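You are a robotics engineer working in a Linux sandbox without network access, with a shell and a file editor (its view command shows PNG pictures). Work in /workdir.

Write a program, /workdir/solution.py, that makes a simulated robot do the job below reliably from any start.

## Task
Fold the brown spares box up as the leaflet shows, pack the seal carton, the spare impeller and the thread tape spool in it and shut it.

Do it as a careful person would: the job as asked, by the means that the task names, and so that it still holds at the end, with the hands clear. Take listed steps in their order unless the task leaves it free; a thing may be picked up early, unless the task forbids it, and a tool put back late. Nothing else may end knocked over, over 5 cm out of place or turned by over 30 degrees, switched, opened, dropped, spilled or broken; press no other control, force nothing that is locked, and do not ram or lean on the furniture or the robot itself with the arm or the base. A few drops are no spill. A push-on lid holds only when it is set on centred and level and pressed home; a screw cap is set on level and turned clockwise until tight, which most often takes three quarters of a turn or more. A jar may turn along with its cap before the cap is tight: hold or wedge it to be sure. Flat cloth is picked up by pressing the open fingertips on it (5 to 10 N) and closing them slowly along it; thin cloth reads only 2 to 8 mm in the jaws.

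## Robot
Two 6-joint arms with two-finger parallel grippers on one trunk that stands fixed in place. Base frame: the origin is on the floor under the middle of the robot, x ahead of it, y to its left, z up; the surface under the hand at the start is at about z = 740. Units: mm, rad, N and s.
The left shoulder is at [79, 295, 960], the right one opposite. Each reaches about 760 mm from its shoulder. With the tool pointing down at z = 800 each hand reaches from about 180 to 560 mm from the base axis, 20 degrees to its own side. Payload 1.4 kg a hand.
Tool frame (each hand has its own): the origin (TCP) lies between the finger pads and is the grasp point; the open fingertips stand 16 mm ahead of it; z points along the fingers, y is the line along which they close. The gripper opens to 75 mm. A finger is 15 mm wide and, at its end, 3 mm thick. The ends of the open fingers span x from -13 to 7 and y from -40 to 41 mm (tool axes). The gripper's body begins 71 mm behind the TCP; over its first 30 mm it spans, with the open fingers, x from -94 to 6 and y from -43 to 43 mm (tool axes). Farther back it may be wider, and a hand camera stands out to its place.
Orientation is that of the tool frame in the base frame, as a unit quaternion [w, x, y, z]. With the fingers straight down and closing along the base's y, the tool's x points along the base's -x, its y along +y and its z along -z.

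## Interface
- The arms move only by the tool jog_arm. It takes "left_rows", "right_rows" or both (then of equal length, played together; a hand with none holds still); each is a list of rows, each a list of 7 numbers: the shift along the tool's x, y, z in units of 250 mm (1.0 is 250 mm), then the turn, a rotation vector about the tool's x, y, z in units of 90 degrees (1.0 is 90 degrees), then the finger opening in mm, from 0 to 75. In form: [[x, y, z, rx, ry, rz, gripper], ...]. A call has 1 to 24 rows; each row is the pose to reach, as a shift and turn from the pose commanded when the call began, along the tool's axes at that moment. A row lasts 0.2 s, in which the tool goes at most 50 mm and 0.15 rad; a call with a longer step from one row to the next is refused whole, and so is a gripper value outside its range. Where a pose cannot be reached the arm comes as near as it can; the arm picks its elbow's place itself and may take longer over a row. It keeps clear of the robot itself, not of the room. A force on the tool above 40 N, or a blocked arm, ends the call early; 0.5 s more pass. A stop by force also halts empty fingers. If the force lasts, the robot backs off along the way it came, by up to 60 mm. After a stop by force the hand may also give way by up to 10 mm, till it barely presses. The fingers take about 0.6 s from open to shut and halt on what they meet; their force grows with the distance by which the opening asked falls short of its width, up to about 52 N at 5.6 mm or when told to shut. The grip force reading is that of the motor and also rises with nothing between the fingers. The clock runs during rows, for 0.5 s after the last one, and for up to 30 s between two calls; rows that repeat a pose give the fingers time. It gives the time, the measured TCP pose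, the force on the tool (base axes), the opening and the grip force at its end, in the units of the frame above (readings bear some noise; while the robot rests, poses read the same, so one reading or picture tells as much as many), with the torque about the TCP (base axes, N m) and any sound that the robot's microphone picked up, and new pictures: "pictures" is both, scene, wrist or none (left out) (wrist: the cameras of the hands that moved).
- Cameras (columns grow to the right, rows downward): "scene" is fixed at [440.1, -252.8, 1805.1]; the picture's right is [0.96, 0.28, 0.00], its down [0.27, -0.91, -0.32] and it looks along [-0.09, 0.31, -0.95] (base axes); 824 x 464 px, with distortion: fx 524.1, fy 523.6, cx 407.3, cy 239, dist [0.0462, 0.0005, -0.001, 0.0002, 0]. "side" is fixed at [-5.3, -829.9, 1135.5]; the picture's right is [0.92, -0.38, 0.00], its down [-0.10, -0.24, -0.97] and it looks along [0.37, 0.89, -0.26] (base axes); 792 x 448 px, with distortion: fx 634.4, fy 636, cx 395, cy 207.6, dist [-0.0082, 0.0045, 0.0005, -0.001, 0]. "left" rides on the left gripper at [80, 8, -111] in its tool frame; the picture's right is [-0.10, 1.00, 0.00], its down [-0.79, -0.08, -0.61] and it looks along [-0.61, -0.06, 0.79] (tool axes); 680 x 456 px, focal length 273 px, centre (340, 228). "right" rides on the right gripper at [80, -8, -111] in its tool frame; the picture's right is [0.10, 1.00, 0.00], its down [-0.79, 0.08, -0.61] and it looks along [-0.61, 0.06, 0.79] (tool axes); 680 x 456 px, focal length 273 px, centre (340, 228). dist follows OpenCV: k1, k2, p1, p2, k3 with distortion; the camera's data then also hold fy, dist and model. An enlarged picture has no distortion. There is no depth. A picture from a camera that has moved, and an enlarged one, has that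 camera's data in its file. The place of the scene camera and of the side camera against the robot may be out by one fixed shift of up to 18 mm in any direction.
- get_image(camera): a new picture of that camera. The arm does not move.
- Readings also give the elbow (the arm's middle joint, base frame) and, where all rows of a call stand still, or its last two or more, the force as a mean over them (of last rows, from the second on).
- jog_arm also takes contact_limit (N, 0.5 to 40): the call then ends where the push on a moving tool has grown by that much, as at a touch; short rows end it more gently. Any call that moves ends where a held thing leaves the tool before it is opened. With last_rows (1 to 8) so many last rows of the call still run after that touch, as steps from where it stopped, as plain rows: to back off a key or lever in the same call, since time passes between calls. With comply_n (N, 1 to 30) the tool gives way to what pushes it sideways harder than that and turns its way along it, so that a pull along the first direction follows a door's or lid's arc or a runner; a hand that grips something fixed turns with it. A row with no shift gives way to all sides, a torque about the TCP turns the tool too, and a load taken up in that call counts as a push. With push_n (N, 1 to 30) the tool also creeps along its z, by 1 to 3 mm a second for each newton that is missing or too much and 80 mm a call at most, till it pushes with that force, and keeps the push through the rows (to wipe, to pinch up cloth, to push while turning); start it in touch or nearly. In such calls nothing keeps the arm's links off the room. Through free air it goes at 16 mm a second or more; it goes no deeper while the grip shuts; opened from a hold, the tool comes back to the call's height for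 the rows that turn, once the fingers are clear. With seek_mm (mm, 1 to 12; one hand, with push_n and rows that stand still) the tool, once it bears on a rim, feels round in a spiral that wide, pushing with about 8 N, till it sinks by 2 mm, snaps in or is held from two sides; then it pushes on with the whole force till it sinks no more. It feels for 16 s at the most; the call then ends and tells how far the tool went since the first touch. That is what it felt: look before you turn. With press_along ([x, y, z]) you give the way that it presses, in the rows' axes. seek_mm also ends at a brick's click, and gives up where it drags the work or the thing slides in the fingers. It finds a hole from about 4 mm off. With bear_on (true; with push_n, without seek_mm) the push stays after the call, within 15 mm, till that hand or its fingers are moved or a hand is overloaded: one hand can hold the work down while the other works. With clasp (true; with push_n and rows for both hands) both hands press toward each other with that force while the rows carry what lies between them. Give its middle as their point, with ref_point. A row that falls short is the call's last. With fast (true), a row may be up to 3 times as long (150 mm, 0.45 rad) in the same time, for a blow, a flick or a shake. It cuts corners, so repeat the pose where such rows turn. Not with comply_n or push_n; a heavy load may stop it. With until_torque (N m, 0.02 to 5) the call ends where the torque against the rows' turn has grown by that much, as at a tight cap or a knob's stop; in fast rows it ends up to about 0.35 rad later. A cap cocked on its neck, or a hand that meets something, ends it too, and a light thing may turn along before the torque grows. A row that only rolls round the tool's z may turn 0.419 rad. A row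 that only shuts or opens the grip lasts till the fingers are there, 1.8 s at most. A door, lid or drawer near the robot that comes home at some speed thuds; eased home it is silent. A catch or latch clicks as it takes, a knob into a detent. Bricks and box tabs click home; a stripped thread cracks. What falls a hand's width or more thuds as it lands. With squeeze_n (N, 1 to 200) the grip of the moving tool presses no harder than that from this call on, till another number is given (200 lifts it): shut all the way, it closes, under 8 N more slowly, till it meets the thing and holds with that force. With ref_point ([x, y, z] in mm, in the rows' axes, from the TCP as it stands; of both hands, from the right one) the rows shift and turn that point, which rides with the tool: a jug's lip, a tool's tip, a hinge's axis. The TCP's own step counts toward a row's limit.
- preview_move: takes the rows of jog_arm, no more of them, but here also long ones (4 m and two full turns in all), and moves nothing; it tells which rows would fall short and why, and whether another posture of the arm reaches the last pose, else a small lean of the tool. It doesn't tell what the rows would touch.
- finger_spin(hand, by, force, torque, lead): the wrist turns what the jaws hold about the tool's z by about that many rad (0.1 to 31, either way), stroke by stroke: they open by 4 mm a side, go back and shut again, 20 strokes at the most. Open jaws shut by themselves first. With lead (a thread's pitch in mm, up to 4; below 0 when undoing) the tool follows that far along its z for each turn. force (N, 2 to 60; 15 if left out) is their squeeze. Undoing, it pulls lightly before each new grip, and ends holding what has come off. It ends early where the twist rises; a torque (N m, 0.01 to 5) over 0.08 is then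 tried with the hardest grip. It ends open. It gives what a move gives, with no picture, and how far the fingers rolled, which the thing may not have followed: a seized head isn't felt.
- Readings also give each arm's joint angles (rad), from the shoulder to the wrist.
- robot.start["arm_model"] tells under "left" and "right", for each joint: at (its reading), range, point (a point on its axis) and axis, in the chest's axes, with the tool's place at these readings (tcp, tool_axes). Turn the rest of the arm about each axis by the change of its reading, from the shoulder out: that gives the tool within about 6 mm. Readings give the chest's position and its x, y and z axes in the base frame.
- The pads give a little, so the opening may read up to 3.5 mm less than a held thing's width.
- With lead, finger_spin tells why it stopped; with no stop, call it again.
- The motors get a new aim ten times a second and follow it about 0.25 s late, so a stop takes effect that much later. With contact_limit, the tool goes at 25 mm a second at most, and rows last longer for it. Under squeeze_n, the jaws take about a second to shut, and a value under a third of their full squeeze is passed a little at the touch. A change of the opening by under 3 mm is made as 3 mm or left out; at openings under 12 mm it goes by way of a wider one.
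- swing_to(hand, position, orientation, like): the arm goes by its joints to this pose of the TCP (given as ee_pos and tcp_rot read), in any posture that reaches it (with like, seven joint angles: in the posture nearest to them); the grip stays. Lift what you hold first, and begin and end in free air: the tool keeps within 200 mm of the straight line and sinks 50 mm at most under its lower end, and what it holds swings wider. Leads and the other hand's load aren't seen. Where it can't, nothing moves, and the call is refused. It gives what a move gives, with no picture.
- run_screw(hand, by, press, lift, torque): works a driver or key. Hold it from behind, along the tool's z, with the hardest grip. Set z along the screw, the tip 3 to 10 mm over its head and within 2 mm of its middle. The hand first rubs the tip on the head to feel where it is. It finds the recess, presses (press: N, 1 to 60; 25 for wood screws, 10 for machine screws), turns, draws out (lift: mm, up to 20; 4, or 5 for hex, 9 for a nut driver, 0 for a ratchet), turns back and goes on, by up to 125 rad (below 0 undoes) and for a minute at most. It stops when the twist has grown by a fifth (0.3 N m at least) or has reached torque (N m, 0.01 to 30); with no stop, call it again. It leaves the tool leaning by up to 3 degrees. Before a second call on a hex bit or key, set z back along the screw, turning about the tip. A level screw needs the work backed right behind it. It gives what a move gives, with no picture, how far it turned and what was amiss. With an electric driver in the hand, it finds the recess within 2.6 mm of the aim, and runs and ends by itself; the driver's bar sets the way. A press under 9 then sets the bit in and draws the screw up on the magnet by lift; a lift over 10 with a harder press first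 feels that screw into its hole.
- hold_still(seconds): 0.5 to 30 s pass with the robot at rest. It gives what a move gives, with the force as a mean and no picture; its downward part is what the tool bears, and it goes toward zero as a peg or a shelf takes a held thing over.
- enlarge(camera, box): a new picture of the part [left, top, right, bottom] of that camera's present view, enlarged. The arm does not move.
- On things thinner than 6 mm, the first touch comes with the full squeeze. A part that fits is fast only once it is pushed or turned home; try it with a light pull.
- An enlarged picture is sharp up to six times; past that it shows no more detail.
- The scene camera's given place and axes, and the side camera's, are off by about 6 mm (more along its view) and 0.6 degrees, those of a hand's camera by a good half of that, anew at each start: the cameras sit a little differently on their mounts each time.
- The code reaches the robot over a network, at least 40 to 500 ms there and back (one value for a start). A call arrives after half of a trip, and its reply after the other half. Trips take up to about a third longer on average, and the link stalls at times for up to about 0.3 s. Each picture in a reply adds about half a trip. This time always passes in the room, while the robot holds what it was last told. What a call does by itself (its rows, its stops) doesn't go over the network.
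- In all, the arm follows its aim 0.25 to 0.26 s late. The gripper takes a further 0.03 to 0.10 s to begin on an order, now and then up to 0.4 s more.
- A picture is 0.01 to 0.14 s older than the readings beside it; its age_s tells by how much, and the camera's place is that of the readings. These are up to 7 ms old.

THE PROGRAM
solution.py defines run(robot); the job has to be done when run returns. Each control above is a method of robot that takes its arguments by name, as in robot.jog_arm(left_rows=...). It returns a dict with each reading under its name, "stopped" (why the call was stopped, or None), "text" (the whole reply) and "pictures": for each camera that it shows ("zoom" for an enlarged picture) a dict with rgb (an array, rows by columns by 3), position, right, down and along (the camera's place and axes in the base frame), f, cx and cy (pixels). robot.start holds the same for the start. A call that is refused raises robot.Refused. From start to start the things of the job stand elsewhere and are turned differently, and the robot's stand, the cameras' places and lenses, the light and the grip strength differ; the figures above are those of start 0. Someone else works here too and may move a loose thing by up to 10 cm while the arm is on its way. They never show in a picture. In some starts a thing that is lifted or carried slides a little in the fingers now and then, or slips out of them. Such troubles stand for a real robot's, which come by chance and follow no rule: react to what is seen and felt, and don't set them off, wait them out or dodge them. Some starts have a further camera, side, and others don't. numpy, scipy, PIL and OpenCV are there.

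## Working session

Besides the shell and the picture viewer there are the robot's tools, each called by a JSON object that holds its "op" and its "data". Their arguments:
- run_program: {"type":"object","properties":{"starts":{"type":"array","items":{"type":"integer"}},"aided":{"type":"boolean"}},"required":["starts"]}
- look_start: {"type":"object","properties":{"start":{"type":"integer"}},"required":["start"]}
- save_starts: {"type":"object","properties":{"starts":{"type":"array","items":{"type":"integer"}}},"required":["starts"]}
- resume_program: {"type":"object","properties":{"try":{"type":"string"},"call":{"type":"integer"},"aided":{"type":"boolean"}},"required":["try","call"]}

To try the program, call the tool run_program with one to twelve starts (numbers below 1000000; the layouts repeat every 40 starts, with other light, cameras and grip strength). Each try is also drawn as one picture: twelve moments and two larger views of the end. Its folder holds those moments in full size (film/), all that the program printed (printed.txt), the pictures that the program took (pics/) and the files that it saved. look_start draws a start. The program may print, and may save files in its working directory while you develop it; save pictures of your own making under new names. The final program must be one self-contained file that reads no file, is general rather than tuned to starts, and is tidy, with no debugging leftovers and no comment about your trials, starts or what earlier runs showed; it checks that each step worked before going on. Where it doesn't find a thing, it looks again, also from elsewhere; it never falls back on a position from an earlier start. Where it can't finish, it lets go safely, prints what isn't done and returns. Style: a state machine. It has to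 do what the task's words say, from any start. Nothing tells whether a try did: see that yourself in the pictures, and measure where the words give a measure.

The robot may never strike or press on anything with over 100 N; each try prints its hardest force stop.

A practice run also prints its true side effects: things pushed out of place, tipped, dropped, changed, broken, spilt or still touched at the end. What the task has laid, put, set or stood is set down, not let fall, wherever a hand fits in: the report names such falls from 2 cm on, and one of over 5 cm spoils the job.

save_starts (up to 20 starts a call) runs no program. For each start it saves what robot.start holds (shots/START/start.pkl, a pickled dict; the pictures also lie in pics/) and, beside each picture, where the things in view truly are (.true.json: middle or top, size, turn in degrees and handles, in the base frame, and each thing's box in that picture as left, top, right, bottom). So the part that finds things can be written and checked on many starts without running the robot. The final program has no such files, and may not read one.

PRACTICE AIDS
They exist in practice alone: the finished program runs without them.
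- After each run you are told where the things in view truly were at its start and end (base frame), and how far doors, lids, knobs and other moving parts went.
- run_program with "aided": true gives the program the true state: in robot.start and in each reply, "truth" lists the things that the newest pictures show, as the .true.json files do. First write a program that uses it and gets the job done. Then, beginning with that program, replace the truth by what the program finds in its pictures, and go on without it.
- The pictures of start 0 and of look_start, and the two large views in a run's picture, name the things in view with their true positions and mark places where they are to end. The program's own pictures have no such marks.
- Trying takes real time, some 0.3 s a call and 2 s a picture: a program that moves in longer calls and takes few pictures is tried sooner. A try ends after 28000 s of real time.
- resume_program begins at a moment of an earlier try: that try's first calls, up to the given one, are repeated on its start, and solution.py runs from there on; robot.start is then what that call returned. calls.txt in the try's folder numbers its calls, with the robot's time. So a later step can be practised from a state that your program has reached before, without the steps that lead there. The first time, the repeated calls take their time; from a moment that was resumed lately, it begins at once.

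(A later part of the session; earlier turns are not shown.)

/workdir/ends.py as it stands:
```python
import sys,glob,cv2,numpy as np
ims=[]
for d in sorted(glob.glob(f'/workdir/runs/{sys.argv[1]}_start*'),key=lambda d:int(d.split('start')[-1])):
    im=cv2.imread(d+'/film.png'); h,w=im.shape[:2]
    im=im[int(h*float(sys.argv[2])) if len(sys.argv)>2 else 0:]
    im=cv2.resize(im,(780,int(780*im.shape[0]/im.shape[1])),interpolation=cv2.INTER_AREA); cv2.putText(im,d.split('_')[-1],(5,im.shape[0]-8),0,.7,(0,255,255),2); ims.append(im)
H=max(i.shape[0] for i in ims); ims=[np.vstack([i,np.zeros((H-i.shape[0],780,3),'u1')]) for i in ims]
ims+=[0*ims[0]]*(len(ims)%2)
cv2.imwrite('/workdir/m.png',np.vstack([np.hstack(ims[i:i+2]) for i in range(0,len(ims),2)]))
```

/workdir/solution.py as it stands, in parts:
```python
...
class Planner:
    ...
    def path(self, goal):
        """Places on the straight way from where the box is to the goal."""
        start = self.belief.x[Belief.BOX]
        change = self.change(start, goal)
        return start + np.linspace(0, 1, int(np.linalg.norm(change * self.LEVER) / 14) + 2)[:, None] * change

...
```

{"op": "run_program", "data": {"starts": [387,400,401,402,403,404,405,406,407,408,409], "aided": false}}

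```text
start 387: the program ran to its end; ended at 1699 s after 626 calls; force stops 0; side effects: none; picture: runs/138_start387/film.png
truly, at the start (base frame, mm): brown spares box middle [356.0, 301.0, 741.0], turned -19.0 degrees; seal carton middle [328.0, -12.0, 752.0], turned 31.0 degrees; brown spares box inside top [357.0, 302.0, 743.0], turned -19.0 degrees; spare impeller middle [425.0, -43.0, 751.0], turned -162.0 degrees; thread tape spool middle [535.0, 109.0, 749.0], turned 55.0 degrees; brown spares box inner wall middle [305.0, 154.0, 741.0], turned to -0.0 degrees (shut 90.0, open 0.0); brown spares box front wall middle [325.0, 212.0, 741.0], turned to -0.0 degrees (shut 90.0, open 0.0); brown spares box wall top middle [315.0, 183.0, 741.0], turned to -0.0 degrees (shut 90.0, open 0.0); brown spares box left front ear middle [218.0, 251.0, 741.0], turned to -0.0 degrees (shut 90.0, open 0.0); brown spares box left side middle [248.0, 338.0, 741.0], turned to -0.0 degrees (shut 90.0, open 0.0); brown spares box right front ear middle [434.0, 176.0, 741.0], turned to -0.0 degrees (shut 90.0, open 0.0); brown spares box back wall middle [387.0, 390.0, 741.0], turned to -0.0 degrees (shut 90.0, open 0.0); brown spares box right side middle [464.0, 263.0, 741.0], turned to -0.0 degrees (shut 90.0, open 0.0); brown spares box left back ear middle [279.0, 426.0, 741.0], turned to 0.0 degrees (shut 90.0, open 0.0); brown spares box right back ear middle [494.0, 351.0, 741.0], turned to 0.0 degrees (shut 90.0, open 0.0); brown spares box lid middle [416.0, 474.0, 741.0], turned to -0.0 degrees (shut 90.0, open 0.0)
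truly, at the end (base frame, mm): brown spares box middle [436.0, 299.0, 741.0], turned 37.0 degrees; seal carton middle [398.0, 260.0, 755.0], turned 126.0 degrees; brown spares box inside top [435.0, 300.0, 743.0], turned 37.0 degrees; spare impeller middle [416.0, 321.0, 754.0], turned -96.0 degrees; thread tape spool middle [478.0, 315.0, 752.0], turned -164.0 degrees; brown spares box left back ear middle [353.0, 315.0, 769.0], turned to 89.5 degrees (shut 90.0, open 0.0); brown spares box back wall middle [396.0, 353.0, 769.0], turned to 87.8 degrees (shut 90.0, open 0.0); brown spares box right back ear middle [444.0, 384.0, 769.0], turned to 89.5 degrees (shut 90.0, open 0.0); brown spares box lid middle [432.0, 304.0, 794.0], turned to 94.2 degrees (shut 90.0, open 0.0); brown spares box left lid wing middle [368.0, 253.0, 774.0], turned to 88.5 degrees (shut 90.0, open 0.0); brown spares box left side middle [367.0, 247.0, 769.0], turned to 89.7 degrees (shut 90.0, open 0.0); brown spares box right lid wing middle [499.0, 352.0, 774.0], turned to 88.5 degrees (shut 90.0, open 0.0); brown spares box right side middle [506.0, 351.0, 769.0], turned to 89.7 degrees (shut 90.0, open 0.0); brown spares box wall top middle [475.0, 248.0, 797.0], turned to 80.2 degrees (shut 90.0, open 0.0); brown spares box lid flap middle [470.0, 255.0, 769.0], turned to 85.6 degrees (shut 90.0, open 0.0); brown spares box left front ear middle [429.0, 214.0, 769.0], turned to 89.6 degrees (shut 90.0, open 0.0)
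truly, parts that move: brown spares box inner wall turns from 90 (shut) to 0 (open) degrees: -0 at the start, -0.1 to 109.6 on the way, 99 at the end; brown spares box front wall turns from 90 (shut) to 0 (open) degrees: -0 at the start, -0.6 to 90.5 on the way, 89.6 at the end; brown spares box wall top turns from 90 (shut) to 0 (open) degrees: -0 at the start, -2.2 to 97.7 on the way, 80.2 at the end; brown spares box left front ear turns from 90 (shut) to 0 (open) degrees: -0 at the start, -23.8 to 147.3 on the way, 89.6 at the end; brown spares box left side turns from 90 (shut) to 0 (open) degrees: -0 at the start, -0 to 146.5 on the way, 89.7 at the end; brown spares box right front ear turns from 90 (shut) to 0 (open) degrees: -0 at the start, -31.6 to 147.4 on the way, 89.6 at the end; brown spares box back wall turns from 90 (shut) to 0 (open) degrees: -0 at the start, -1 to 90.4 on the way, 87.8 at the end; brown spares box right side turns from 90 (shut) to 0 (open) degrees: -0 at the start, -0 to 149.3 on the way, 89.7 at the end
The box is folded, packed and shut.

start 400: the program ran to its end; ended at 1653 s after 607 calls; force stops 0; side effects: none; picture: runs/138_start400/film.png
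truly, at the start (base frame, mm): brown spares box middle [345.0, 239.0, 741.0], turned 149.0 degrees; seal carton middle [472.0, -227.0, 752.0], turned -85.0 degrees; brown spares box inside top [344.0, 237.0, 743.0], turned 149.0 degrees; spare impeller middle [375.0, -80.0, 751.0], turned -164.0 degrees; thread tape spool middle [511.0, -104.0, 749.0], turned 95.0 degrees; brown spares box back wall middle [297.0, 157.0, 741.0], turned to -0.0 degrees (shut 90.0, open 0.0); brown spares box lid middle [252.0, 81.0, 741.0], turned to -0.0 degrees (shut 90.0, open 0.0); brown spares box left back ear middle [396.0, 101.0, 741.0], turned to 0.0 degrees (shut 90.0, open 0.0); brown spares box right back ear middle [200.0, 217.0, 741.0], turned to 0.0 degrees (shut 90.0, open 0.0); brown spares box left lid wing middle [338.0, 26.0, 741.0], turned to 0.0 degrees (shut 90.0, open 0.0); brown spares box right lid wing middle [162.0, 130.0, 741.0], turned to 0.0 degrees (shut 90.0, open 0.0); brown spares box left side middle [443.0, 180.0, 741.0], turned to -0.0 degrees (shut 90.0, open 0.0); brown spares box right side middle [247.0, 297.0, 741.0], turned to -0.0 degrees (shut 90.0, open 0.0); brown spares box lid flap middle [209.0, 8.0, 741.0], turned to 0.0 degrees (shut 90.0, open 0.0); brown spares box front wall middle [393.0, 320.0, 741.0], turned to -0.0 degrees (shut 90.0, open 0.0); brown spares box left front ear middle [490.0, 260.0, 741.0], turned to -0.0 degrees (shut 90.0, open 0.0)
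truly, at the end (base frame, mm): brown spares box middle [401.0, 183.0, 741.0], turned 22.0 degrees; seal carton middle [358.0, 154.0, 755.0], turned -68.0 degrees; brown spares box inside top [400.0, 185.0, 743.0], turned 22.0 degrees; spare impeller middle [384.0, 209.0, 754.0], turned -64.0 degrees; thread tape spool middle [442.0, 186.0, 752.0], turned 123.0 degrees; brown spares box back wall middle [375.0, 246.0, 769.0], turned to 87.8 degrees (shut 90.0, open 0.0); brown spares box left back ear middle [323.0, 220.0, 769.0], turned to 89.5 degrees (shut 90.0, open 0.0); brown spares box lid middle [398.0, 190.0, 794.0], turned to 94.4 degrees (shut 90.0, open 0.0); brown spares box left lid wing middle [322.0, 156.0, 774.0], turned to 89.0 degrees (shut 90.0, open 0.0); brown spares box left side middle [320.0, 150.0, 769.0], turned to 89.7 degrees (shut 90.0, open 0.0); brown spares box right lid wing middle [475.0, 219.0, 774.0], turned to 88.9 degrees (shut 90.0, open 0.0); brown spares box right side middle [481.0, 216.0, 769.0], turned to 89.7 degrees (shut 90.0, open 0.0); brown spares box wall top middle [425.0, 124.0, 797.0], turned to 80.3 degrees (shut 90.0, open 0.0); brown spares box lid flap middle [421.0, 132.0, 769.0], turned to 85.5 degrees (shut 90.0, open 0.0); brown spares box inner wall middle [423.0, 128.0, 771.0], turned to 98.8 degrees (shut 90.0, open 0.0); brown spares box left front ear middle [372.0, 103.0, 769.0], turned to 89.6 degrees (shut 90.0, open 0.0)
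truly, parts that move: brown spares box back wall turns from 90 (shut) to 0 (open) degrees: -0 at the start, -1 to 90.4 on the way, 87.8 at the end; brown spares box lid turns from 90 (shut) to 0 (open) degrees: -0 at the start, -2.1 to 94.4 on the way, 94.4 at the end; brown spares box left back ear turns from 90 (shut) to 0 (open) degrees: 0 at the start, -30.6 to 147.6 on the way, 89.5 at the end; brown spares box right back ear turns from 90 (shut) to 0 (open) degrees: 0 at the start, -22.3 to 147.1 on the way, 89.5 at the end; brown spares box left lid wing turns from 90 (shut) to 0 (open) degrees: 0 at the start, 0 to 149.2 on the way, 89 at the end; brown spares box right lid wing turns from 90 (shut) to 0 (open) degrees: 0 at the start, 0 to 149.3 on the way, 88.9 at the end; brown spares box left side turns from 90 (shut) to 0 (open) degrees: -0 at the start, -0 to 149 on the way, 89.7 at the end; brown spares box right side turns from 90 (shut) to 0 (open) degrees: -0 at the start, -0 to 145.9 on the way, 89.7 at the end
While standing the sides up: the box does not look as expected.
The box is folded, packed and shut.

start 401: the program ran to its end; ended at 1654 s after 657 calls; force stops 0; side effects: none; picture: runs/138_start401/film.png
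truly, at the start (base frame, mm): brown spares box middle [460.0, 70.0, 741.0], turned 3.0 degrees; seal carton middle [306.0, -259.0, 752.0], turned -40.0 degrees; brown spares box inside top [460.0, 72.0, 743.0], turned 3.0 degrees; spare impeller middle [434.0, -185.0, 751.0], turned -19.0 degrees; thread tape spool middle [574.0, -170.0, 749.0], turned -33.0 degrees; brown spares box left side middle [346.0, 65.0, 741.0], turned to -0.0 degrees (shut 90.0, open 0.0); brown spares box left front ear middle [350.0, -27.0, 741.0], turned to -0.0 degrees (shut 90.0, open 0.0); brown spares box left back ear middle [342.0, 158.0, 741.0], turned to 0.0 degrees (shut 90.0, open 0.0); brown spares box inner wall middle [467.0, -85.0, 741.0], turned to -0.0 degrees (shut 90.0, open 0.0); brown spares box wall top middle [466.0, -55.0, 741.0], turned to -0.0 degrees (shut 90.0, open 0.0); brown spares box front wall middle [464.0, -24.0, 741.0], turned to -0.0 degrees (shut 90.0, open 0.0); brown spares box back wall middle [456.0, 165.0, 741.0], turned to -0.0 degrees (shut 90.0, open 0.0); brown spares box left lid wing middle [349.0, 252.0, 741.0], turned to 0.0 degrees (shut 90.0, open 0.0); brown spares box lid middle [452.0, 254.0, 741.0], turned to -0.0 degrees (shut 90.0, open 0.0); brown spares box right front ear middle [578.0, -17.0, 741.0], turned to -0.0 degrees (shut 90.0, open 0.0); brown spares box right side middle [574.0, 76.0, 741.0], turned to -0.0 degrees (shut 90.0, open 0.0)
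truly, at the end (base frame, mm): brown spares box middle [391.0, 6.0, 741.0], turned -165.0 degrees; seal carton middle [440.0, 28.0, 755.0], turned 106.0 degrees; brown spares box inside top [392.0, 4.0, 743.0], turned -165.0 degrees; spare impeller middle [402.0, -19.0, 754.0], turned 175.0 degrees; thread tape spool middle [350.0, 4.0, 752.0], turned 91.0 degrees; brown spares box wall top middle [374.0, 67.0, 797.0], turned to 80.5 degrees (shut 90.0, open 0.0)
truly, parts that move: brown spares box left side turns from 90 (shut) to 0 (open) degrees: -0 at the start, -0 to 146.3 on the way, 89.5 at the end; brown spares box left front ear turns from 90 (shut) to 0 (open) degrees: -0 at the start, -23.2 to 147.3 on the way, 89.6 at the end; brown spares box left back ear turns from 90 (shut) to 0 (open) degrees: 0 at the start, -23.4 to 147.6 on the way, 90 at the end; brown spares box inner wall turns from 90 (shut) to 0 (open) degrees: -0 at the start, -0.2 to 109.4 on the way, 98.7 at the end; brown spares box wall top turns from 90 (shut) to 0 (open) degrees: -0 at the start, -1.5 to 97.4 on the way, 80.5 at the end; brown spares box front wall turns from 90 (shut) to 0 (open) degrees: -0 at the start, -0.5 to 90.5 on the way, 89.6 at the end; brown spares box back wall turns from 90 (shut) to 0 (open) degrees: -0 at the start, -1.8 to 90.4 on the way, 87.8 at the end; brown spares box left lid wing turns from 90 (shut) to 0 (open) degrees: 0 at the start, 0 to 149.9 on the way, 88.9 at the end
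The box is folded, packed and shut.

start 402: the program ran to its end; ended at 1490 s after 605 calls; force stops 0; side effects: none; picture: runs/138_start402/film.png
truly, at the start (base frame, mm): brown spares box middle [474.0, 76.0, 741.0], turned 25.0 degrees; seal carton middle [387.0, -149.0, 752.0], turned 52.0 degrees; brown spares box inside top [473.0, 78.0, 743.0], turned 25.0 degrees; spare impeller middle [560.0, -182.0, 751.0], turned 113.0 degrees; thread tape spool middle [431.0, -344.0, 749.0], turned 14.0 degrees; brown spares box left back ear middle [332.0, 113.0, 742.0], turned to 0.0 degrees (shut 90.0, open 0.0); brown spares box left side middle [370.0, 29.0, 741.0], turned to 0.0 degrees (shut 90.0, open 0.0); brown spares box left front ear middle [409.0, -55.0, 741.0], turned to 0.0 degrees (shut 90.0, open 0.0); brown spares box left lid wing middle [303.0, 203.0, 742.0], turned to 0.0 degrees (shut 90.0, open 0.0); brown spares box back wall middle [435.0, 162.0, 742.0], turned to 0.0 degrees (shut 90.0, open 0.0); brown spares box lid middle [398.0, 243.0, 742.0], turned to -0.0 degrees (shut 90.0, open 0.0); brown spares box inner wall middle [539.0, -65.0, 741.0], turned to 0.0 degrees (shut 90.0, open 0.0); brown spares box wall top middle [526.0, -37.0, 741.0], turned to 0.0 degrees (shut 90.0, open 0.0); brown spares box front wall middle [513.0, -9.0, 741.0], turned to -0.0 degrees (shut 90.0, open 0.0); brown spares box lid flap middle [363.0, 320.0, 741.0], turned to 0.0 degrees (shut 90.0, open 0.0); brown spares box right back ear middle [539.0, 208.0, 741.0], turned to 0.0 degrees (shut 90.0, open 0.0)
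truly, at the end (base frame, mm): brown spares box middle [396.0, 50.0, 741.0], turned -162.0 degrees; seal carton middle [441.0, 73.0, 755.0], turned 111.0 degrees; brown spares box inside top [396.0, 48.0, 743.0], turned -162.0 degrees; spare impeller middle [410.0, 24.0, 754.0], turned -48.0 degrees; thread tape spool middle [353.0, 43.0, 752.0], turned 122.0 degrees; brown spares box wall top middle [376.0, 110.0, 797.0], turned to 81.0 degrees (shut 90.0, open 0.0); brown spares box front wall middle [375.0, 113.0, 769.0], turned to 89.6 degrees (shut 90.0, open 0.0); brown spares box right front ear middle [322.0, 93.0, 769.0], turned to 89.6 degrees (shut 90.0, open 0.0); brown spares box inner wall middle [378.0, 107.0, 770.0], turned to 98.2 degrees (shut 90.0, open 0.0); brown spares box left front ear middle [431.0, 128.0, 769.0], turned to 89.6 degrees (shut 90.0, open 0.0); brown spares box lid flap middle [379.0, 102.0, 769.0], turned to 85.6 degrees (shut 90.0, open 0.0)
truly, parts that move: brown spares box left back ear turns from 90 (shut) to 0 (open) degrees: 0 at the start, -23.2 to 147.6 on the way, 90 at the end; brown spares box left side turns from 90 (shut) to 0 (open) degrees: 0 at the start, 0 to 146.2 on the way, 89.6 at the end; brown spares box left front ear turns from 90 (shut) to 0 (open) degrees: 0 at the start, -23 to 147.5 on the way, 89.6 at the end; brown spares box left lid wing turns from 90 (shut) to 0 (open) degrees: 0 at the start, 0 to 149.2 on the way, 88.7 at the end; brown spares box back wall turns from 90 (shut) to 0 (open) degrees: 0 at the start, -4.7 to 90.4 on the way, 87.8 at the end; brown spares box lid turns from 90 (shut) to 0 (open) degrees: -0 at the start, -3.2 to 94.2 on the way, 94.2 at the end; brown spares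 box inner wall turns from 90 (shut) to 0 (open) degrees: 0 at the start, 0 to 109.4 on the way, 98.2 at the end; brown spares box wall top turns from 90 (shut) to 0 (open) degrees: 0 at the start, -1.2 to 97.7 on the way, 81 at the end
The box is folded, packed and shut.

start 403: the program ran to its end; ended at 1661 s after 633 calls; force stops 0; side effects: none; picture: runs/138_start403/film.png
truly, at the start (base frame, mm): brown spares box middle [381.0, 242.0, 741.0], turned 157.0 degrees; seal carton middle [512.0, 16.0, 752.0], turned 56.0 degrees; brown spares box inside top [380.0, 241.0, 743.0], turned 157.0 degrees; spare impeller middle [319.0, -114.0, 751.0], turned -46.0 degrees; thread tape spool middle [477.0, -163.0, 749.0], turned -96.0 degrees; brown spares box back wall middle [345.0, 155.0, 741.0], turned to -0.0 degrees (shut 90.0, open 0.0); brown spares box right side middle [275.0, 286.0, 741.0], turned to -0.0 degrees (shut 90.0, open 0.0); brown spares box right back ear middle [240.0, 200.0, 741.0], turned to 0.0 degrees (shut 90.0, open 0.0); brown spares box front wall middle [417.0, 329.0, 741.0], turned to -0.0 degrees (shut 90.0, open 0.0); brown spares box lid middle [311.0, 73.0, 741.0], turned to -0.0 degrees (shut 90.0, open 0.0); brown spares box left side middle [486.0, 199.0, 741.0], turned to -0.0 degrees (shut 90.0, open 0.0); brown spares box left back ear middle [451.0, 113.0, 741.0], turned to 0.0 degrees (shut 90.0, open 0.0); brown spares box right front ear middle [311.0, 372.0, 741.0], turned to -0.0 degrees (shut 90.0, open 0.0); brown spares box right lid wing middle [215.0, 110.0, 741.0], turned to 0.0 degrees (shut 90.0, open 0.0); brown spares box lid flap middle [278.0, -5.0, 741.0], turned to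 -0.0 degrees (shut 90.0, open 0.0); brown spares box wall top middle [429.0, 358.0, 741.0], turned to -0.0 degrees (shut 90.0, open 0.0)
truly, at the end (base frame, mm): brown spares box middle [428.0, 234.0, 741.0], turned 30.0 degrees; seal carton middle [385.0, 197.0, 755.0], turned 119.0 degrees; brown spares box inside top [427.0, 236.0, 743.0], turned 30.0 degrees; spare impeller middle [408.0, 255.0, 754.0], turned 60.0 degrees; thread tape spool middle [473.0, 241.0, 752.0], turned -5.0 degrees; brown spares box back wall middle [394.0, 293.0, 769.0], turned to 87.8 degrees (shut 90.0, open 0.0); brown spares box left back ear middle [347.0, 261.0, 769.0], turned to 89.5 degrees (shut 90.0, open 0.0); brown spares box right back ear middle [446.0, 318.0, 769.0], turned to 89.5 degrees (shut 90.0, open 0.0); brown spares box lid middle [424.0, 241.0, 794.0], turned to 94.2 degrees (shut 90.0, open 0.0); brown spares box left lid wing middle [354.0, 198.0, 774.0], turned to 88.9 degrees (shut 90.0, open 0.0); brown spares box left side middle [353.0, 191.0, 769.0], turned to 89.7 degrees (shut 90.0, open 0.0); brown spares box right side middle [503.0, 278.0, 769.0], turned to 89.7 degrees (shut 90.0, open 0.0); brown spares box wall top middle [460.0, 179.0, 797.0], turned to 79.4 degrees (shut 90.0, open 0.0); brown spares box lid flap middle [455.0, 187.0, 769.0], turned to 85.7 degrees (shut 90.0, open 0.0); brown spares box inner wall middle [458.0, 183.0, 771.0], turned to 99.7 degrees (shut 90.0, open 0.0); brown spares box left front ear middle [410.0, 151.0, 769.0], turned to 89.6 degrees (shut 90.0, open 0.0)
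truly, parts that move: brown spares box back wall turns from 90 (shut) to 0 (open) degrees: -0 at the start, -1.4 to 90.4 on the way, 87.8 at the end; brown spares box right side turns from 90 (shut) to 0 (open) degrees: -0 at the start, -0 to 145.9 on the way, 89.7 at the end; brown spares box right back ear turns from 90 (shut) to 0 (open) degrees: 0 at the start, -22.3 to 147.5 on the way, 89.5 at the end; brown spares box front wall turns from 90 (shut) to 0 (open) degrees: -0 at the start, -1.4 to 90.5 on the way, 89.6 at the end; brown spares box lid turns from 90 (shut) to 0 (open) degrees: -0 at the start, -2.6 to 94.2 on the way, 94.2 at the end; brown spares box left side turns from 90 (shut) to 0 (open) degrees: -0 at the start, -0 to 150 on the way, 89.7 at the end; brown spares box left back ear turns from 90 (shut) to 0 (open) degrees: 0 at the start, -35.3 to 148 on the way, 89.5 at the end; brown spares box right front ear turns from 90 (shut) to 0 (open) degrees: -0 at the start, -22 to 147.7 on the way, 89.6 at the end
The box is folded, packed and shut.

start 404: the program ran to its end; ended at 2024 s after 728 calls; force stops 0; side effects: none; picture: runs/138_start404/film.png
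truly, at the start (base frame, mm): brown spares box middle [525.0, 82.0, 741.0], turned 18.0 degrees; seal carton middle [351.0, -108.0, 752.0], turned 77.0 degrees; brown spares box inside top [525.0, 83.0, 743.0], turned 18.0 degrees; spare impeller middle [495.0, -154.0, 751.0], turned -84.0 degrees; thread tape spool middle [377.0, -282.0, 749.0], turned -39.0 degrees; brown spares box left back ear middle [388.0, 135.0, 741.0], turned to 0.0 degrees (shut 90.0, open 0.0); brown spares box left side middle [417.0, 46.0, 741.0], turned to -0.0 degrees (shut 90.0, open 0.0); brown spares box left front ear middle [445.0, -42.0, 741.0], turned to -0.0 degrees (shut 90.0, open 0.0); brown spares box left lid wing middle [371.0, 227.0, 741.0], turned to 0.0 degrees (shut 90.0, open 0.0); brown spares box back wall middle [496.0, 171.0, 741.0], turned to -0.0 degrees (shut 90.0, open 0.0); brown spares box inner wall middle [573.0, -67.0, 741.0], turned to -0.0 degrees (shut 90.0, open 0.0); brown spares box lid middle [469.0, 256.0, 741.0], turned to -0.0 degrees (shut 90.0, open 0.0); brown spares box wall top middle [564.0, -38.0, 741.0], turned to -0.0 degrees (shut 90.0, open 0.0); brown spares box front wall middle [554.0, -8.0, 741.0], turned to -0.0 degrees (shut 90.0, open 0.0); brown spares box lid flap middle [443.0, 336.0, 741.0], turned to -0.0 degrees (shut 90.0, open 0.0)
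truly, at the end (base frame, mm): brown spares box middle [448.0, -278.0, 741.0], turned 145.0 degrees; seal carton middle [498.0, -299.0, 755.0], turned 55.0 degrees; brown spares box inside top [447.0, -279.0, 743.0], turned 145.0 degrees; spare impeller middle [436.0, -306.0, 754.0], turned 59.0 degrees; thread tape spool middle [418.0, -243.0, 752.0], turned 16.0 degrees; brown spares box back wall middle [410.0, -333.0, 769.0], turned to 88.5 degrees (shut 90.0, open 0.0); brown spares box right back ear middle [365.0, -298.0, 769.0], turned to 89.5 degrees (shut 90.0, open 0.0); brown spares box left back ear middle [459.0, -363.0, 769.0], turned to 89.5 degrees (shut 90.0, open 0.0); brown spares box lid middle [444.0, -283.0, 793.0], turned to 94.6 degrees (shut 90.0, open 0.0); brown spares box right lid wing middle [377.0, -235.0, 773.0], turned to 88.1 degrees (shut 90.0, open 0.0); brown spares box right side middle [376.0, -229.0, 769.0], turned to 89.7 degrees (shut 90.0, open 0.0); brown spares box left lid wing middle [513.0, -329.0, 773.0], turned to 88.5 degrees (shut 90.0, open 0.0); brown spares box left side middle [519.0, -327.0, 769.0], turned to 89.7 degrees (shut 90.0, open 0.0); brown spares box wall top middle [484.0, -226.0, 797.0], turned to 79.3 degrees (shut 90.0, open 0.0); brown spares box lid flap middle [479.0, -232.0, 767.0], turned to 85.3 degrees (shut 90.0, open 0.0); brown spares box inner wall middle [482.0, -229.0, 771.0], turned to 99.9 degrees (shut 90.0, open 0.0)
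truly, parts that move: brown spares box left back ear turns from 90 (shut) to 0 (open) degrees: 0 at the start, -24.2 to 147.7 on the way, 89.5 at the end; brown spares box left side turns from 90 (shut) to 0 (open) degrees: -0 at the start, -0 to 146.6 on the way, 89.7 at the end; brown spares box left front ear turns from 90 (shut) to 0 (open) degrees: -0 at the start, -23.9 to 148.9 on the way, 89.6 at the end; brown spares box left lid wing turns from 90 (shut) to 0 (open) degrees: 0 at the start, 0 to 148.9 on the way, 88.5 at the end; brown spares box back wall turns from 90 (shut) to 0 (open) degrees: -0 at the start, -1.6 to 90.4 on the way, 88.5 at the end; brown spares box inner wall turns from 90 (shut) to 0 (open) degrees: -0 at the start, -0 to 108.1 on the way, 99.9 at the end; brown spares box lid turns from 90 (shut) to 0 (open) degrees: -0 at the start, -2.5 to 94.6 on the way, 94.6 at the end; brown spares box wall top turns from 90 (shut) to 0 (open) degrees: -0 at the start, -1.3 to 97.7 on the way, 79.3 at the end
While folding the wings and the flap: the right hand falls short of where it was sent.
The box is folded, packed and shut.

start 405: the program ran to its end; ended at 1532 s after 618 calls; force stops 0; side effects: none; picture: runs/138_start405/film.png
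truly, at the start (base frame, mm): brown spares box middle [397.0, -76.0, 741.0], turned -30.0 degrees; seal carton middle [563.0, -234.0, 752.0], turned -163.0 degrees; brown spares box inside top [398.0, -75.0, 743.0], turned -30.0 degrees; spare impeller middle [564.0, -323.0, 751.0], turned 50.0 degrees; thread tape spool middle [379.0, -316.0, 749.0], turned -14.0 degrees; brown spares box left side middle [298.0, -19.0, 741.0], turned to -0.0 degrees (shut 90.0, open 0.0); brown spares box left front ear middle [252.0, -99.0, 741.0], turned to -0.0 degrees (shut 90.0, open 0.0); brown spares box left back ear middle [345.0, 61.0, 741.0], turned to 0.0 degrees (shut 90.0, open 0.0); brown spares box inner wall middle [320.0, -211.0, 741.0], turned to -0.0 degrees (shut 90.0, open 0.0); brown spares box front wall middle [350.0, -158.0, 741.0], turned to -0.0 degrees (shut 90.0, open 0.0); brown spares box back wall middle [444.0, 6.0, 741.0], turned to -0.0 degrees (shut 90.0, open 0.0); brown spares box wall top middle [335.0, -184.0, 741.0], turned to -0.0 degrees (shut 90.0, open 0.0); brown spares box left lid wing middle [402.0, 136.0, 741.0], turned to 0.0 degrees (shut 90.0, open 0.0); brown spares box lid middle [489.0, 83.0, 741.0], turned to -0.0 degrees (shut 90.0, open 0.0); brown spares box right front ear middle [450.0, -213.0, 741.0], turned to -0.0 degrees (shut 90.0, open 0.0); brown spares box right side middle [496.0, -133.0, 741.0], turned to -0.0 degrees (shut 90.0, open 0.0)
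truly, at the end (base frame, mm): brown spares box middle [430.0, -46.0, 741.0], turned -25.0 degrees; seal carton middle [378.0, -34.0, 755.0], turned -115.0 degrees; brown spares box inside top [431.0, -44.0, 743.0], turned -25.0 degrees; spare impeller middle [439.0, -17.0, 754.0], turned 40.0 degrees; thread tape spool middle [464.0, -78.0, 752.0], turned 53.0 degrees; brown spares box wall top middle [403.0, -104.0, 797.0], turned to 79.4 degrees (shut 90.0, open 0.0)
truly, parts that move: brown spares box left side turns from 90 (shut) to 0 (open) degrees: -0 at the start, -0 to 147.4 on the way, 89.7 at the end; brown spares box left front ear turns from 90 (shut) to 0 (open) degrees: -0 at the start, -26.4 to 147.7 on the way, 89.6 at the end; brown spares box left back ear turns from 90 (shut) to 0 (open) degrees: 0 at the start, -26.7 to 148.2 on the way, 89.5 at the end; brown spares box inner wall turns from 90 (shut) to 0 (open) degrees: -0 at the start, -0.3 to 109.9 on the way, 99.7 at the end; brown spares box front wall turns from 90 (shut) to 0 (open) degrees: -0 at the start, -1.3 to 90.5 on the way, 89.6 at the end; brown spares box back wall turns from 90 (shut) to 0 (open) degrees: -0 at the start, -0.5 to 90.4 on the way, 87.8 at the end; brown spares box wall top turns from 90 (shut) to 0 (open) degrees: -0 at the start, -1.6 to 97.8 on the way, 79.4 at the end; brown spares box left lid wing turns from 90 (shut) to 0 (open) degrees: 0 at the start, 0 to 149.3 on the way, 88.6 at the end
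The box is folded, packed and shut.

start 406: the program ran to its end; ended at 1607 s after 623 calls; force stops 0; side effects: none; picture: runs/138_start406/film.png
truly, at the start (base frame, mm): brown spares box middle [446.0, 248.0, 741.0], turned 149.0 degrees; seal carton middle [429.0, -142.0, 752.0], turned 148.0 degrees; brown spares box inside top [445.0, 247.0, 743.0], turned 149.0 degrees; spare impeller middle [524.0, -93.0, 751.0], turned -35.0 degrees; thread tape spool middle [310.0, -111.0, 749.0], turned -91.0 degrees; brown spares box lid flap middle [306.0, 20.0, 741.0], turned to -0.0 degrees (shut 90.0, open 0.0); brown spares box right back ear middle [300.0, 228.0, 741.0], turned to 0.0 degrees (shut 90.0, open 0.0); brown spares box left lid wing middle [436.0, 36.0, 741.0], turned to 0.0 degrees (shut 90.0, open 0.0); brown spares box lid middle [350.0, 92.0, 741.0], turned to -0.0 degrees (shut 90.0, open 0.0); brown spares box back wall middle [397.0, 168.0, 741.0], turned to -0.0 degrees (shut 90.0, open 0.0); brown spares box right side middle [348.0, 307.0, 741.0], turned to -0.0 degrees (shut 90.0, open 0.0); brown spares box right lid wing middle [261.0, 142.0, 741.0], turned to 0.0 degrees (shut 90.0, open 0.0); brown spares box right front ear middle [396.0, 386.0, 741.0], turned to -0.0 degrees (shut 90.0, open 0.0); brown spares box front wall middle [495.0, 329.0, 741.0], turned to -0.0 degrees (shut 90.0, open 0.0); brown spares box left back ear middle [495.0, 110.0, 741.0], turned to 0.0 degrees (shut 90.0, open 0.0); brown spares box left side middle [543.0, 189.0, 741.0], turned to -0.0 degrees (shut 90.0, open 0.0)
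truly, at the end (base frame, mm): brown spares box middle [442.0, 281.0, 741.0], turned 34.0 degrees; spare impeller middle [422.0, 300.0, 754.0], turned -15.0 degrees; thread tape spool middle [485.0, 295.0, 752.0], turned -69.0 degrees; brown spares box left back ear middle [358.0, 301.0, 769.0], turned to 89.5 degrees (shut 90.0, open 0.0); brown spares box back wall middle [403.0, 337.0, 769.0], turned to 87.8 degrees (shut 90.0, open 0.0); brown spares box right back ear middle [453.0, 366.0, 769.0], turned to 89.5 degrees (shut 90.0, open 0.0); brown spares box lid middle [438.0, 287.0, 795.0], turned to 93.9 degrees (shut 90.0, open 0.0); brown spares box left lid wing middle [371.0, 238.0, 774.0], turned to 88.3 degrees (shut 90.0, open 0.0); brown spares box left side middle [370.0, 232.0, 769.0], turned to 89.6 degrees (shut 90.0, open 0.0); brown spares box right lid wing middle [507.0, 331.0, 774.0], turned to 88.2 degrees (shut 90.0, open 0.0); brown spares box right side middle [513.0, 330.0, 769.0], turned to 89.7 degrees (shut 90.0, open 0.0); brown spares box wall top middle [477.0, 228.0, 797.0], turned to 80.0 degrees (shut 90.0, open 0.0); brown spares box lid flap middle [473.0, 235.0, 770.0], turned to 86.0 degrees (shut 90.0, open 0.0); brown spares box left front ear middle [430.0, 196.0, 769.0], turned to 89.6 degrees (shut 90.0, open 0.0); brown spares box inner wall middle [475.0, 232.0, 771.0], turned to 99.1 degrees (shut 90.0, open 0.0); brown spares box front wall middle [479.0, 226.0, 769.0], turned to 89.6 degrees (shut 90.0, open 0.0)
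truly, parts that move: brown spares box lid flap turns from 90 (shut) to 0 (open) degrees: -0 at the start, -0 to 122.7 on the way, 86 at the end; brown spares box right back ear turns from 90 (shut) to 0 (open) degrees: 0 at the start, -24.1 to 147.5 on the way, 89.5 at the end; brown spares box left lid wing turns from 90 (shut) to 0 (open) degrees: 0 at the start, 0 to 149.2 on the way, 88.3 at the end; brown spares box lid turns from 90 (shut) to 0 (open) degrees: -0 at the start, -3.6 to 93.9 on the way, 93.9 at the end; brown spares box back wall turns from 90 (shut) to 0 (open) degrees: -0 at the start, -5.2 to 90.4 on the way, 87.8 at the end; brown spares box right side turns from 90 (shut) to 0 (open) degrees: -0 at the start, -0 to 146.6 on the way, 89.7 at the end; brown spares box right lid wing turns from 90 (shut) to 0 (open) degrees: 0 at the start, 0 to 147.9 on the way, 88.2 at the end; brown spares box right front ear turns from 90 (shut) to 0 (open) degrees: -0 at the start, -23.9 to 147.3 on the way, 89.6 at the end
While packing the parts: the thread tape spool has been moved.
The box is folded, packed and shut.

start 407: the program ran to its end; ended at 1674 s after 691 calls; force stops 0; side effects: none; picture: runs/138_start407/film.png
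truly, at the start (base frame, mm): brown spares box middle [479.0, 142.0, 741.0], turned -1.0 degrees; seal carton middle [356.0, -176.0, 752.0], turned -174.0 degrees; brown spares box inside top [479.0, 144.0, 743.0], turned -1.0 degrees; spare impeller middle [417.0, -258.0, 751.0], turned 35.0 degrees; thread tape spool middle [559.0, -146.0, 749.0], turned 149.0 degrees; brown spares box left side middle [365.0, 143.0, 741.0], turned to -0.0 degrees (shut 90.0, open 0.0); brown spares box left front ear middle [364.0, 51.0, 741.0], turned to -0.0 degrees (shut 90.0, open 0.0); brown spares box left back ear middle [366.0, 236.0, 741.0], turned to 0.0 degrees (shut 90.0, open 0.0); brown spares box front wall middle [478.0, 48.0, 741.0], turned to -0.0 degrees (shut 90.0, open 0.0); brown spares box wall top middle [478.0, 17.0, 741.0], turned to -0.0 degrees (shut 90.0, open 0.0); brown spares box inner wall middle [478.0, -13.0, 741.0], turned to -0.0 degrees (shut 90.0, open 0.0); brown spares box back wall middle [480.0, 236.0, 741.0], turned to -0.0 degrees (shut 90.0, open 0.0); brown spares box left lid wing middle [379.0, 329.0, 741.0], turned to 0.0 degrees (shut 90.0, open 0.0); brown spares box lid middle [481.0, 325.0, 741.0], turned to -0.0 degrees (shut 90.0, open 0.0); brown spares box right side middle [593.0, 141.0, 741.0], turned to -0.0 degrees (shut 90.0, open 0.0); brown spares box right front ear middle [592.0, 49.0, 741.0], turned to -0.0 degrees (shut 90.0, open 0.0)
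truly, at the end (base frame, mm): brown spares box middle [428.0, 48.0, 741.0], turned -158.0 degrees; seal carton middle [475.0, 79.0, 755.0], turned -68.0 degrees; brown spares box inside top [428.0, 47.0, 743.0], turned -158.0 degrees; spare impeller middle [448.0, 22.0, 754.0], turned -124.0 degrees; thread tape spool middle [384.0, 46.0, 752.0], turned 51.0 degrees; brown spares box wall top middle [404.0, 107.0, 797.0], turned to 79.4 degrees (shut 90.0, open 0.0); brown spares box front wall middle [402.0, 110.0, 769.0], turned to 89.6 degrees (shut 90.0, open 0.0); brown spares box inner wall middle [405.0, 104.0, 771.0], turned to 99.7 degrees (shut 90.0, open 0.0); brown spares box right front ear middle [351.0, 85.0, 769.0], turned to 89.6 degrees (shut 90.0, open 0.0); brown spares box left front ear middle [457.0, 129.0, 769.0], turned to 89.6 degrees (shut 90.0, open 0.0); brown spares box lid flap middle [407.0, 99.0, 769.0], turned to 85.6 degrees (shut 90.0, open 0.0)
truly, parts that move: brown spares box left side turns from 90 (shut) to 0 (open) degrees: -0 at the start, -0 to 145.8 on the way, 89 at the end; brown spares box left front ear turns from 90 (shut) to 0 (open) degrees: -0 at the start, -21.8 to 148 on the way, 89.6 at the end; brown spares box left back ear turns from 90 (shut) to 0 (open) degrees: 0 at the start, -22.1 to 148.1 on the way, 90 at the end; brown spares box front wall turns from 90 (shut) to 0 (open) degrees: -0 at the start, -1.8 to 90.5 on the way, 89.6 at the end; brown spares box wall top turns from 90 (shut) to 0 (open) degrees: -0 at the start, -1.5 to 97.8 on the way, 79.4 at the end; brown spares box inner wall turns from 90 (shut) to 0 (open) degrees: -0 at the start, -0 to 109.5 on the way, 99.7 at the end; brown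 spares box back wall turns from 90 (shut) to 0 (open) degrees: -0 at the start, -1.2 to 90.5 on the way, 87.8 at the end; brown spares box left lid wing turns from 90 (shut) to 0 (open) degrees: 0 at the start, 0 to 148.5 on the way, 88.3 at the end
While packing the parts: the seal carton has been moved.
The box is folded, packed and shut.

start 408: the program ran to its end; ended at 1807 s after 656 calls; force stops 0; side effects: none; picture: runs/138_start408/film.png
truly, at the start (base frame, mm): brown spares box middle [289.0, 144.0, 741.0], turned -2.0 degrees; seal carton middle [404.0, -82.0, 752.0], turned -87.0 degrees; brown spares box inside top [289.0, 146.0, 743.0], turned -2.0 degrees; spare impeller middle [283.0, -108.0, 751.0], turned 29.0 degrees; thread tape spool middle [533.0, -61.0, 749.0], turned 134.0 degrees; brown spares box front wall middle [285.0, 50.0, 741.0], turned to -0.0 degrees (shut 90.0, open 0.0); brown spares box right side middle [403.0, 139.0, 741.0], turned to -0.0 degrees (shut 90.0, open 0.0); brown spares box back wall middle [293.0, 238.0, 741.0], turned to -0.0 degrees (shut 90.0, open 0.0); brown spares box wall top middle [284.0, 19.0, 741.0], turned to -0.0 degrees (shut 90.0, open 0.0); brown spares box right front ear middle [399.0, 46.0, 741.0], turned to -0.0 degrees (shut 90.0, open 0.0); brown spares box left side middle [175.0, 149.0, 741.0], turned to -0.0 degrees (shut 90.0, open 0.0); brown spares box inner wall middle [283.0, -12.0, 741.0], turned to -0.0 degrees (shut 90.0, open 0.0); brown spares box right back ear middle [407.0, 231.0, 741.0], turned to 0.0 degrees (shut 90.0, open 0.0); brown spares box left front ear middle [171.0, 56.0, 741.0], turned to -0.0 degrees (shut 90.0, open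 0.0); brown spares box left back ear middle [179.0, 241.0, 741.0], turned to 0.0 degrees (shut 90.0, open 0.0); brown spares box lid middle [297.0, 327.0, 741.0], turned to -0.0 degrees (shut 90.0, open 0.0)
truly, at the end (base frame, mm): brown spares box middle [402.0, -288.0, 741.0], turned 150.0 degrees; seal carton middle [453.0, -307.0, 755.0], turned -120.0 degrees; brown spares box inside top [401.0, -290.0, 743.0], turned 150.0 degrees; spare impeller middle [397.0, -308.0, 754.0], turned -32.0 degrees; thread tape spool middle [370.0, -255.0, 752.0], turned 58.0 degrees; brown spares box right back ear middle [320.0, -314.0, 769.0], turned to 89.5 degrees (shut 90.0, open 0.0); brown spares box back wall middle [368.0, -347.0, 769.0], turned to 87.8 degrees (shut 90.0, open 0.0); brown spares box left back ear middle [419.0, -372.0, 769.0], turned to 89.5 degrees (shut 90.0, open 0.0); brown spares box lid middle [398.0, -294.0, 794.0], turned to 94.7 degrees (shut 90.0, open 0.0); brown spares box right lid wing middle [328.0, -251.0, 773.0], turned to 89.0 degrees (shut 90.0, open 0.0); brown spares box right side middle [327.0, -245.0, 769.0], turned to 89.7 degrees (shut 90.0, open 0.0); brown spares box left lid wing middle [471.0, -334.0, 773.0], turned to 88.3 degrees (shut 90.0, open 0.0); brown spares box left side middle [477.0, -331.0, 769.0], turned to 89.7 degrees (shut 90.0, open 0.0); brown spares box wall top middle [433.0, -233.0, 797.0], turned to 78.1 degrees (shut 90.0, open 0.0); brown spares box lid flap middle [429.0, -240.0, 768.0], turned to 85.2 degrees (shut 90.0, open 0.0); brown spares box inner wall middle [432.0, -236.0, 771.0], turned to 101.0 degrees (shut 90.0, open 0.0)
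truly, parts that move: brown spares box front wall turns from 90 (shut) to 0 (open) degrees: -0 at the start, -0.5 to 90.5 on the way, 89.6 at the end; brown spares box right side turns from 90 (shut) to 0 (open) degrees: -0 at the start, -0 to 149.4 on the way, 89.7 at the end; brown spares box back wall turns from 90 (shut) to 0 (open) degrees: -0 at the start, -0.8 to 90.4 on the way, 87.8 at the end; brown spares box wall top turns from 90 (shut) to 0 (open) degrees: -0 at the start, -1.3 to 97.6 on the way, 78.1 at the end; brown spares box right front ear turns from 90 (shut) to 0 (open) degrees: -0 at the start, -32.3 to 147.6 on the way, 89.6 at the end; brown spares box left side turns from 90 (shut) to 0 (open) degrees: -0 at the start, -0 to 145.7 on the way, 89.7 at the end; brown spares box inner wall turns from 90 (shut) to 0 (open) degrees: -0 at the start, -0.2 to 110.2 on the way, 101 at the end; brown spares box right back ear turns from 90 (shut) to 0 (open) degrees: 0 at the start, -32.7 to 147.8 on the way, 89.5 at the end
While packing the parts: the spare impeller has been moved.
The box is folded, packed and shut.

start 409: the program ran to its end; ended at 1573 s after 614 calls; force stops 0; side effects: none; picture: runs/138_start409/film.png
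truly, at the start (base frame, mm): brown spares box middle [478.0, -11.0, 741.0], turned -10.0 degrees; seal carton middle [544.0, -282.0, 752.0], turned 18.0 degrees; brown spares box inside top [478.0, -9.0, 743.0], turned -10.0 degrees; spare impeller middle [428.0, -281.0, 751.0], turned -50.0 degrees; thread tape spool middle [641.0, -167.0, 749.0], turned -95.0 degrees; brown spares box left side middle [366.0, 10.0, 741.0], turned to -0.0 degrees (shut 90.0, open 0.0); brown spares box left back ear middle [382.0, 101.0, 741.0], turned to 0.0 degrees (shut 90.0, open 0.0); brown spares box left front ear middle [349.0, -81.0, 741.0], turned to -0.0 degrees (shut 90.0, open 0.0); brown spares box left lid wing middle [410.0, 191.0, 741.0], turned to 0.0 degrees (shut 90.0, open 0.0); brown spares box back wall middle [495.0, 82.0, 741.0], turned to -0.0 degrees (shut 90.0, open 0.0); brown spares box inner wall middle [450.0, -164.0, 741.0], turned to -0.0 degrees (shut 90.0, open 0.0); brown spares box wall top middle [456.0, -134.0, 741.0], turned to -0.0 degrees (shut 90.0, open 0.0); brown spares box front wall middle [461.0, -103.0, 741.0], turned to -0.0 degrees (shut 90.0, open 0.0); brown spares box lid middle [511.0, 170.0, 741.0], turned to -0.0 degrees (shut 90.0, open 0.0); brown spares box lid flap middle [526.0, 253.0, 741.0], turned to -0.0 degrees (shut 90.0, open 0.0); brown spares box right side middle [590.0, -31.0, 741.0], turned to -0.0 degrees (shut 90.0, open 0.0)
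truly, at the end (base frame, mm): brown spares box middle [427.0, 16.0, 741.0], turned -164.0 degrees; seal carton middle [475.0, 41.0, 755.0], turned 106.0 degrees; brown spares box inside top [427.0, 14.0, 743.0], turned -164.0 degrees; spare impeller middle [437.0, -9.0, 754.0], turned 149.0 degrees; thread tape spool middle [382.0, 16.0, 752.0], turned 6.0 degrees; brown spares box wall top middle [410.0, 77.0, 797.0], turned to 80.3 degrees (shut 90.0, open 0.0); brown spares box front wall middle [409.0, 80.0, 769.0], turned to 89.6 degrees (shut 90.0, open 0.0); brown spares box right front ear middle [354.0, 62.0, 769.0], turned to 89.6 degrees (shut 90.0, open 0.0)
truly, parts that move: brown spares box left side turns from 90 (shut) to 0 (open) degrees: -0 at the start, -0 to 146.4 on the way, 88.8 at the end; brown spares box left back ear turns from 90 (shut) to 0 (open) degrees: 0 at the start, -23.8 to 147.7 on the way, 90 at the end; brown spares box left front ear turns from 90 (shut) to 0 (open) degrees: -0 at the start, -23.5 to 147.8 on the way, 89.6 at the end; brown spares box left lid wing turns from 90 (shut) to 0 (open) degrees: 0 at the start, 0 to 149.3 on the way, 87.7 at the end; brown spares box back wall turns from 90 (shut) to 0 (open) degrees: -0 at the start, -0.9 to 90.5 on the way, 87.8 at the end; brown spares box inner wall turns from 90 (shut) to 0 (open) degrees: -0 at the start, -0.2 to 105.4 on the way, 98.8 at the end; brown spares box wall top turns from 90 (shut) to 0 (open) degrees: -0 at the start, -1.2 to 97.7 on the way, 80.3 at the end; brown spares box front wall turns from 90 (shut) to 0 (open) degrees: -0 at the start, -1 to 90.4 on the way, 89.6 at the end
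The box is folded, packed and shut.
```

```bash
cd /workdir && cmp solution.py cand_138.py && echo same; python ends.py 138 .62; cp m.png ends138.png; python - <<'EOF'
import glob,cv2,numpy as np,os
fs=sorted(glob.glob('runs/138_start406/pics/*.png'))[-24:]
ims=[]
for f in fs:
    im=cv2.resize(cv2.imread(f),(380,250)); cv2.putText(im,os.path.basename(f),(4,16),0,.5,(0,255,255),1); ims.append(im)
cv2.imwrite('m406.png',np.vstack([np.hstack(ims[i:i+4]) for i in range(0,24,4)]))
EOF
```

```text
same
```

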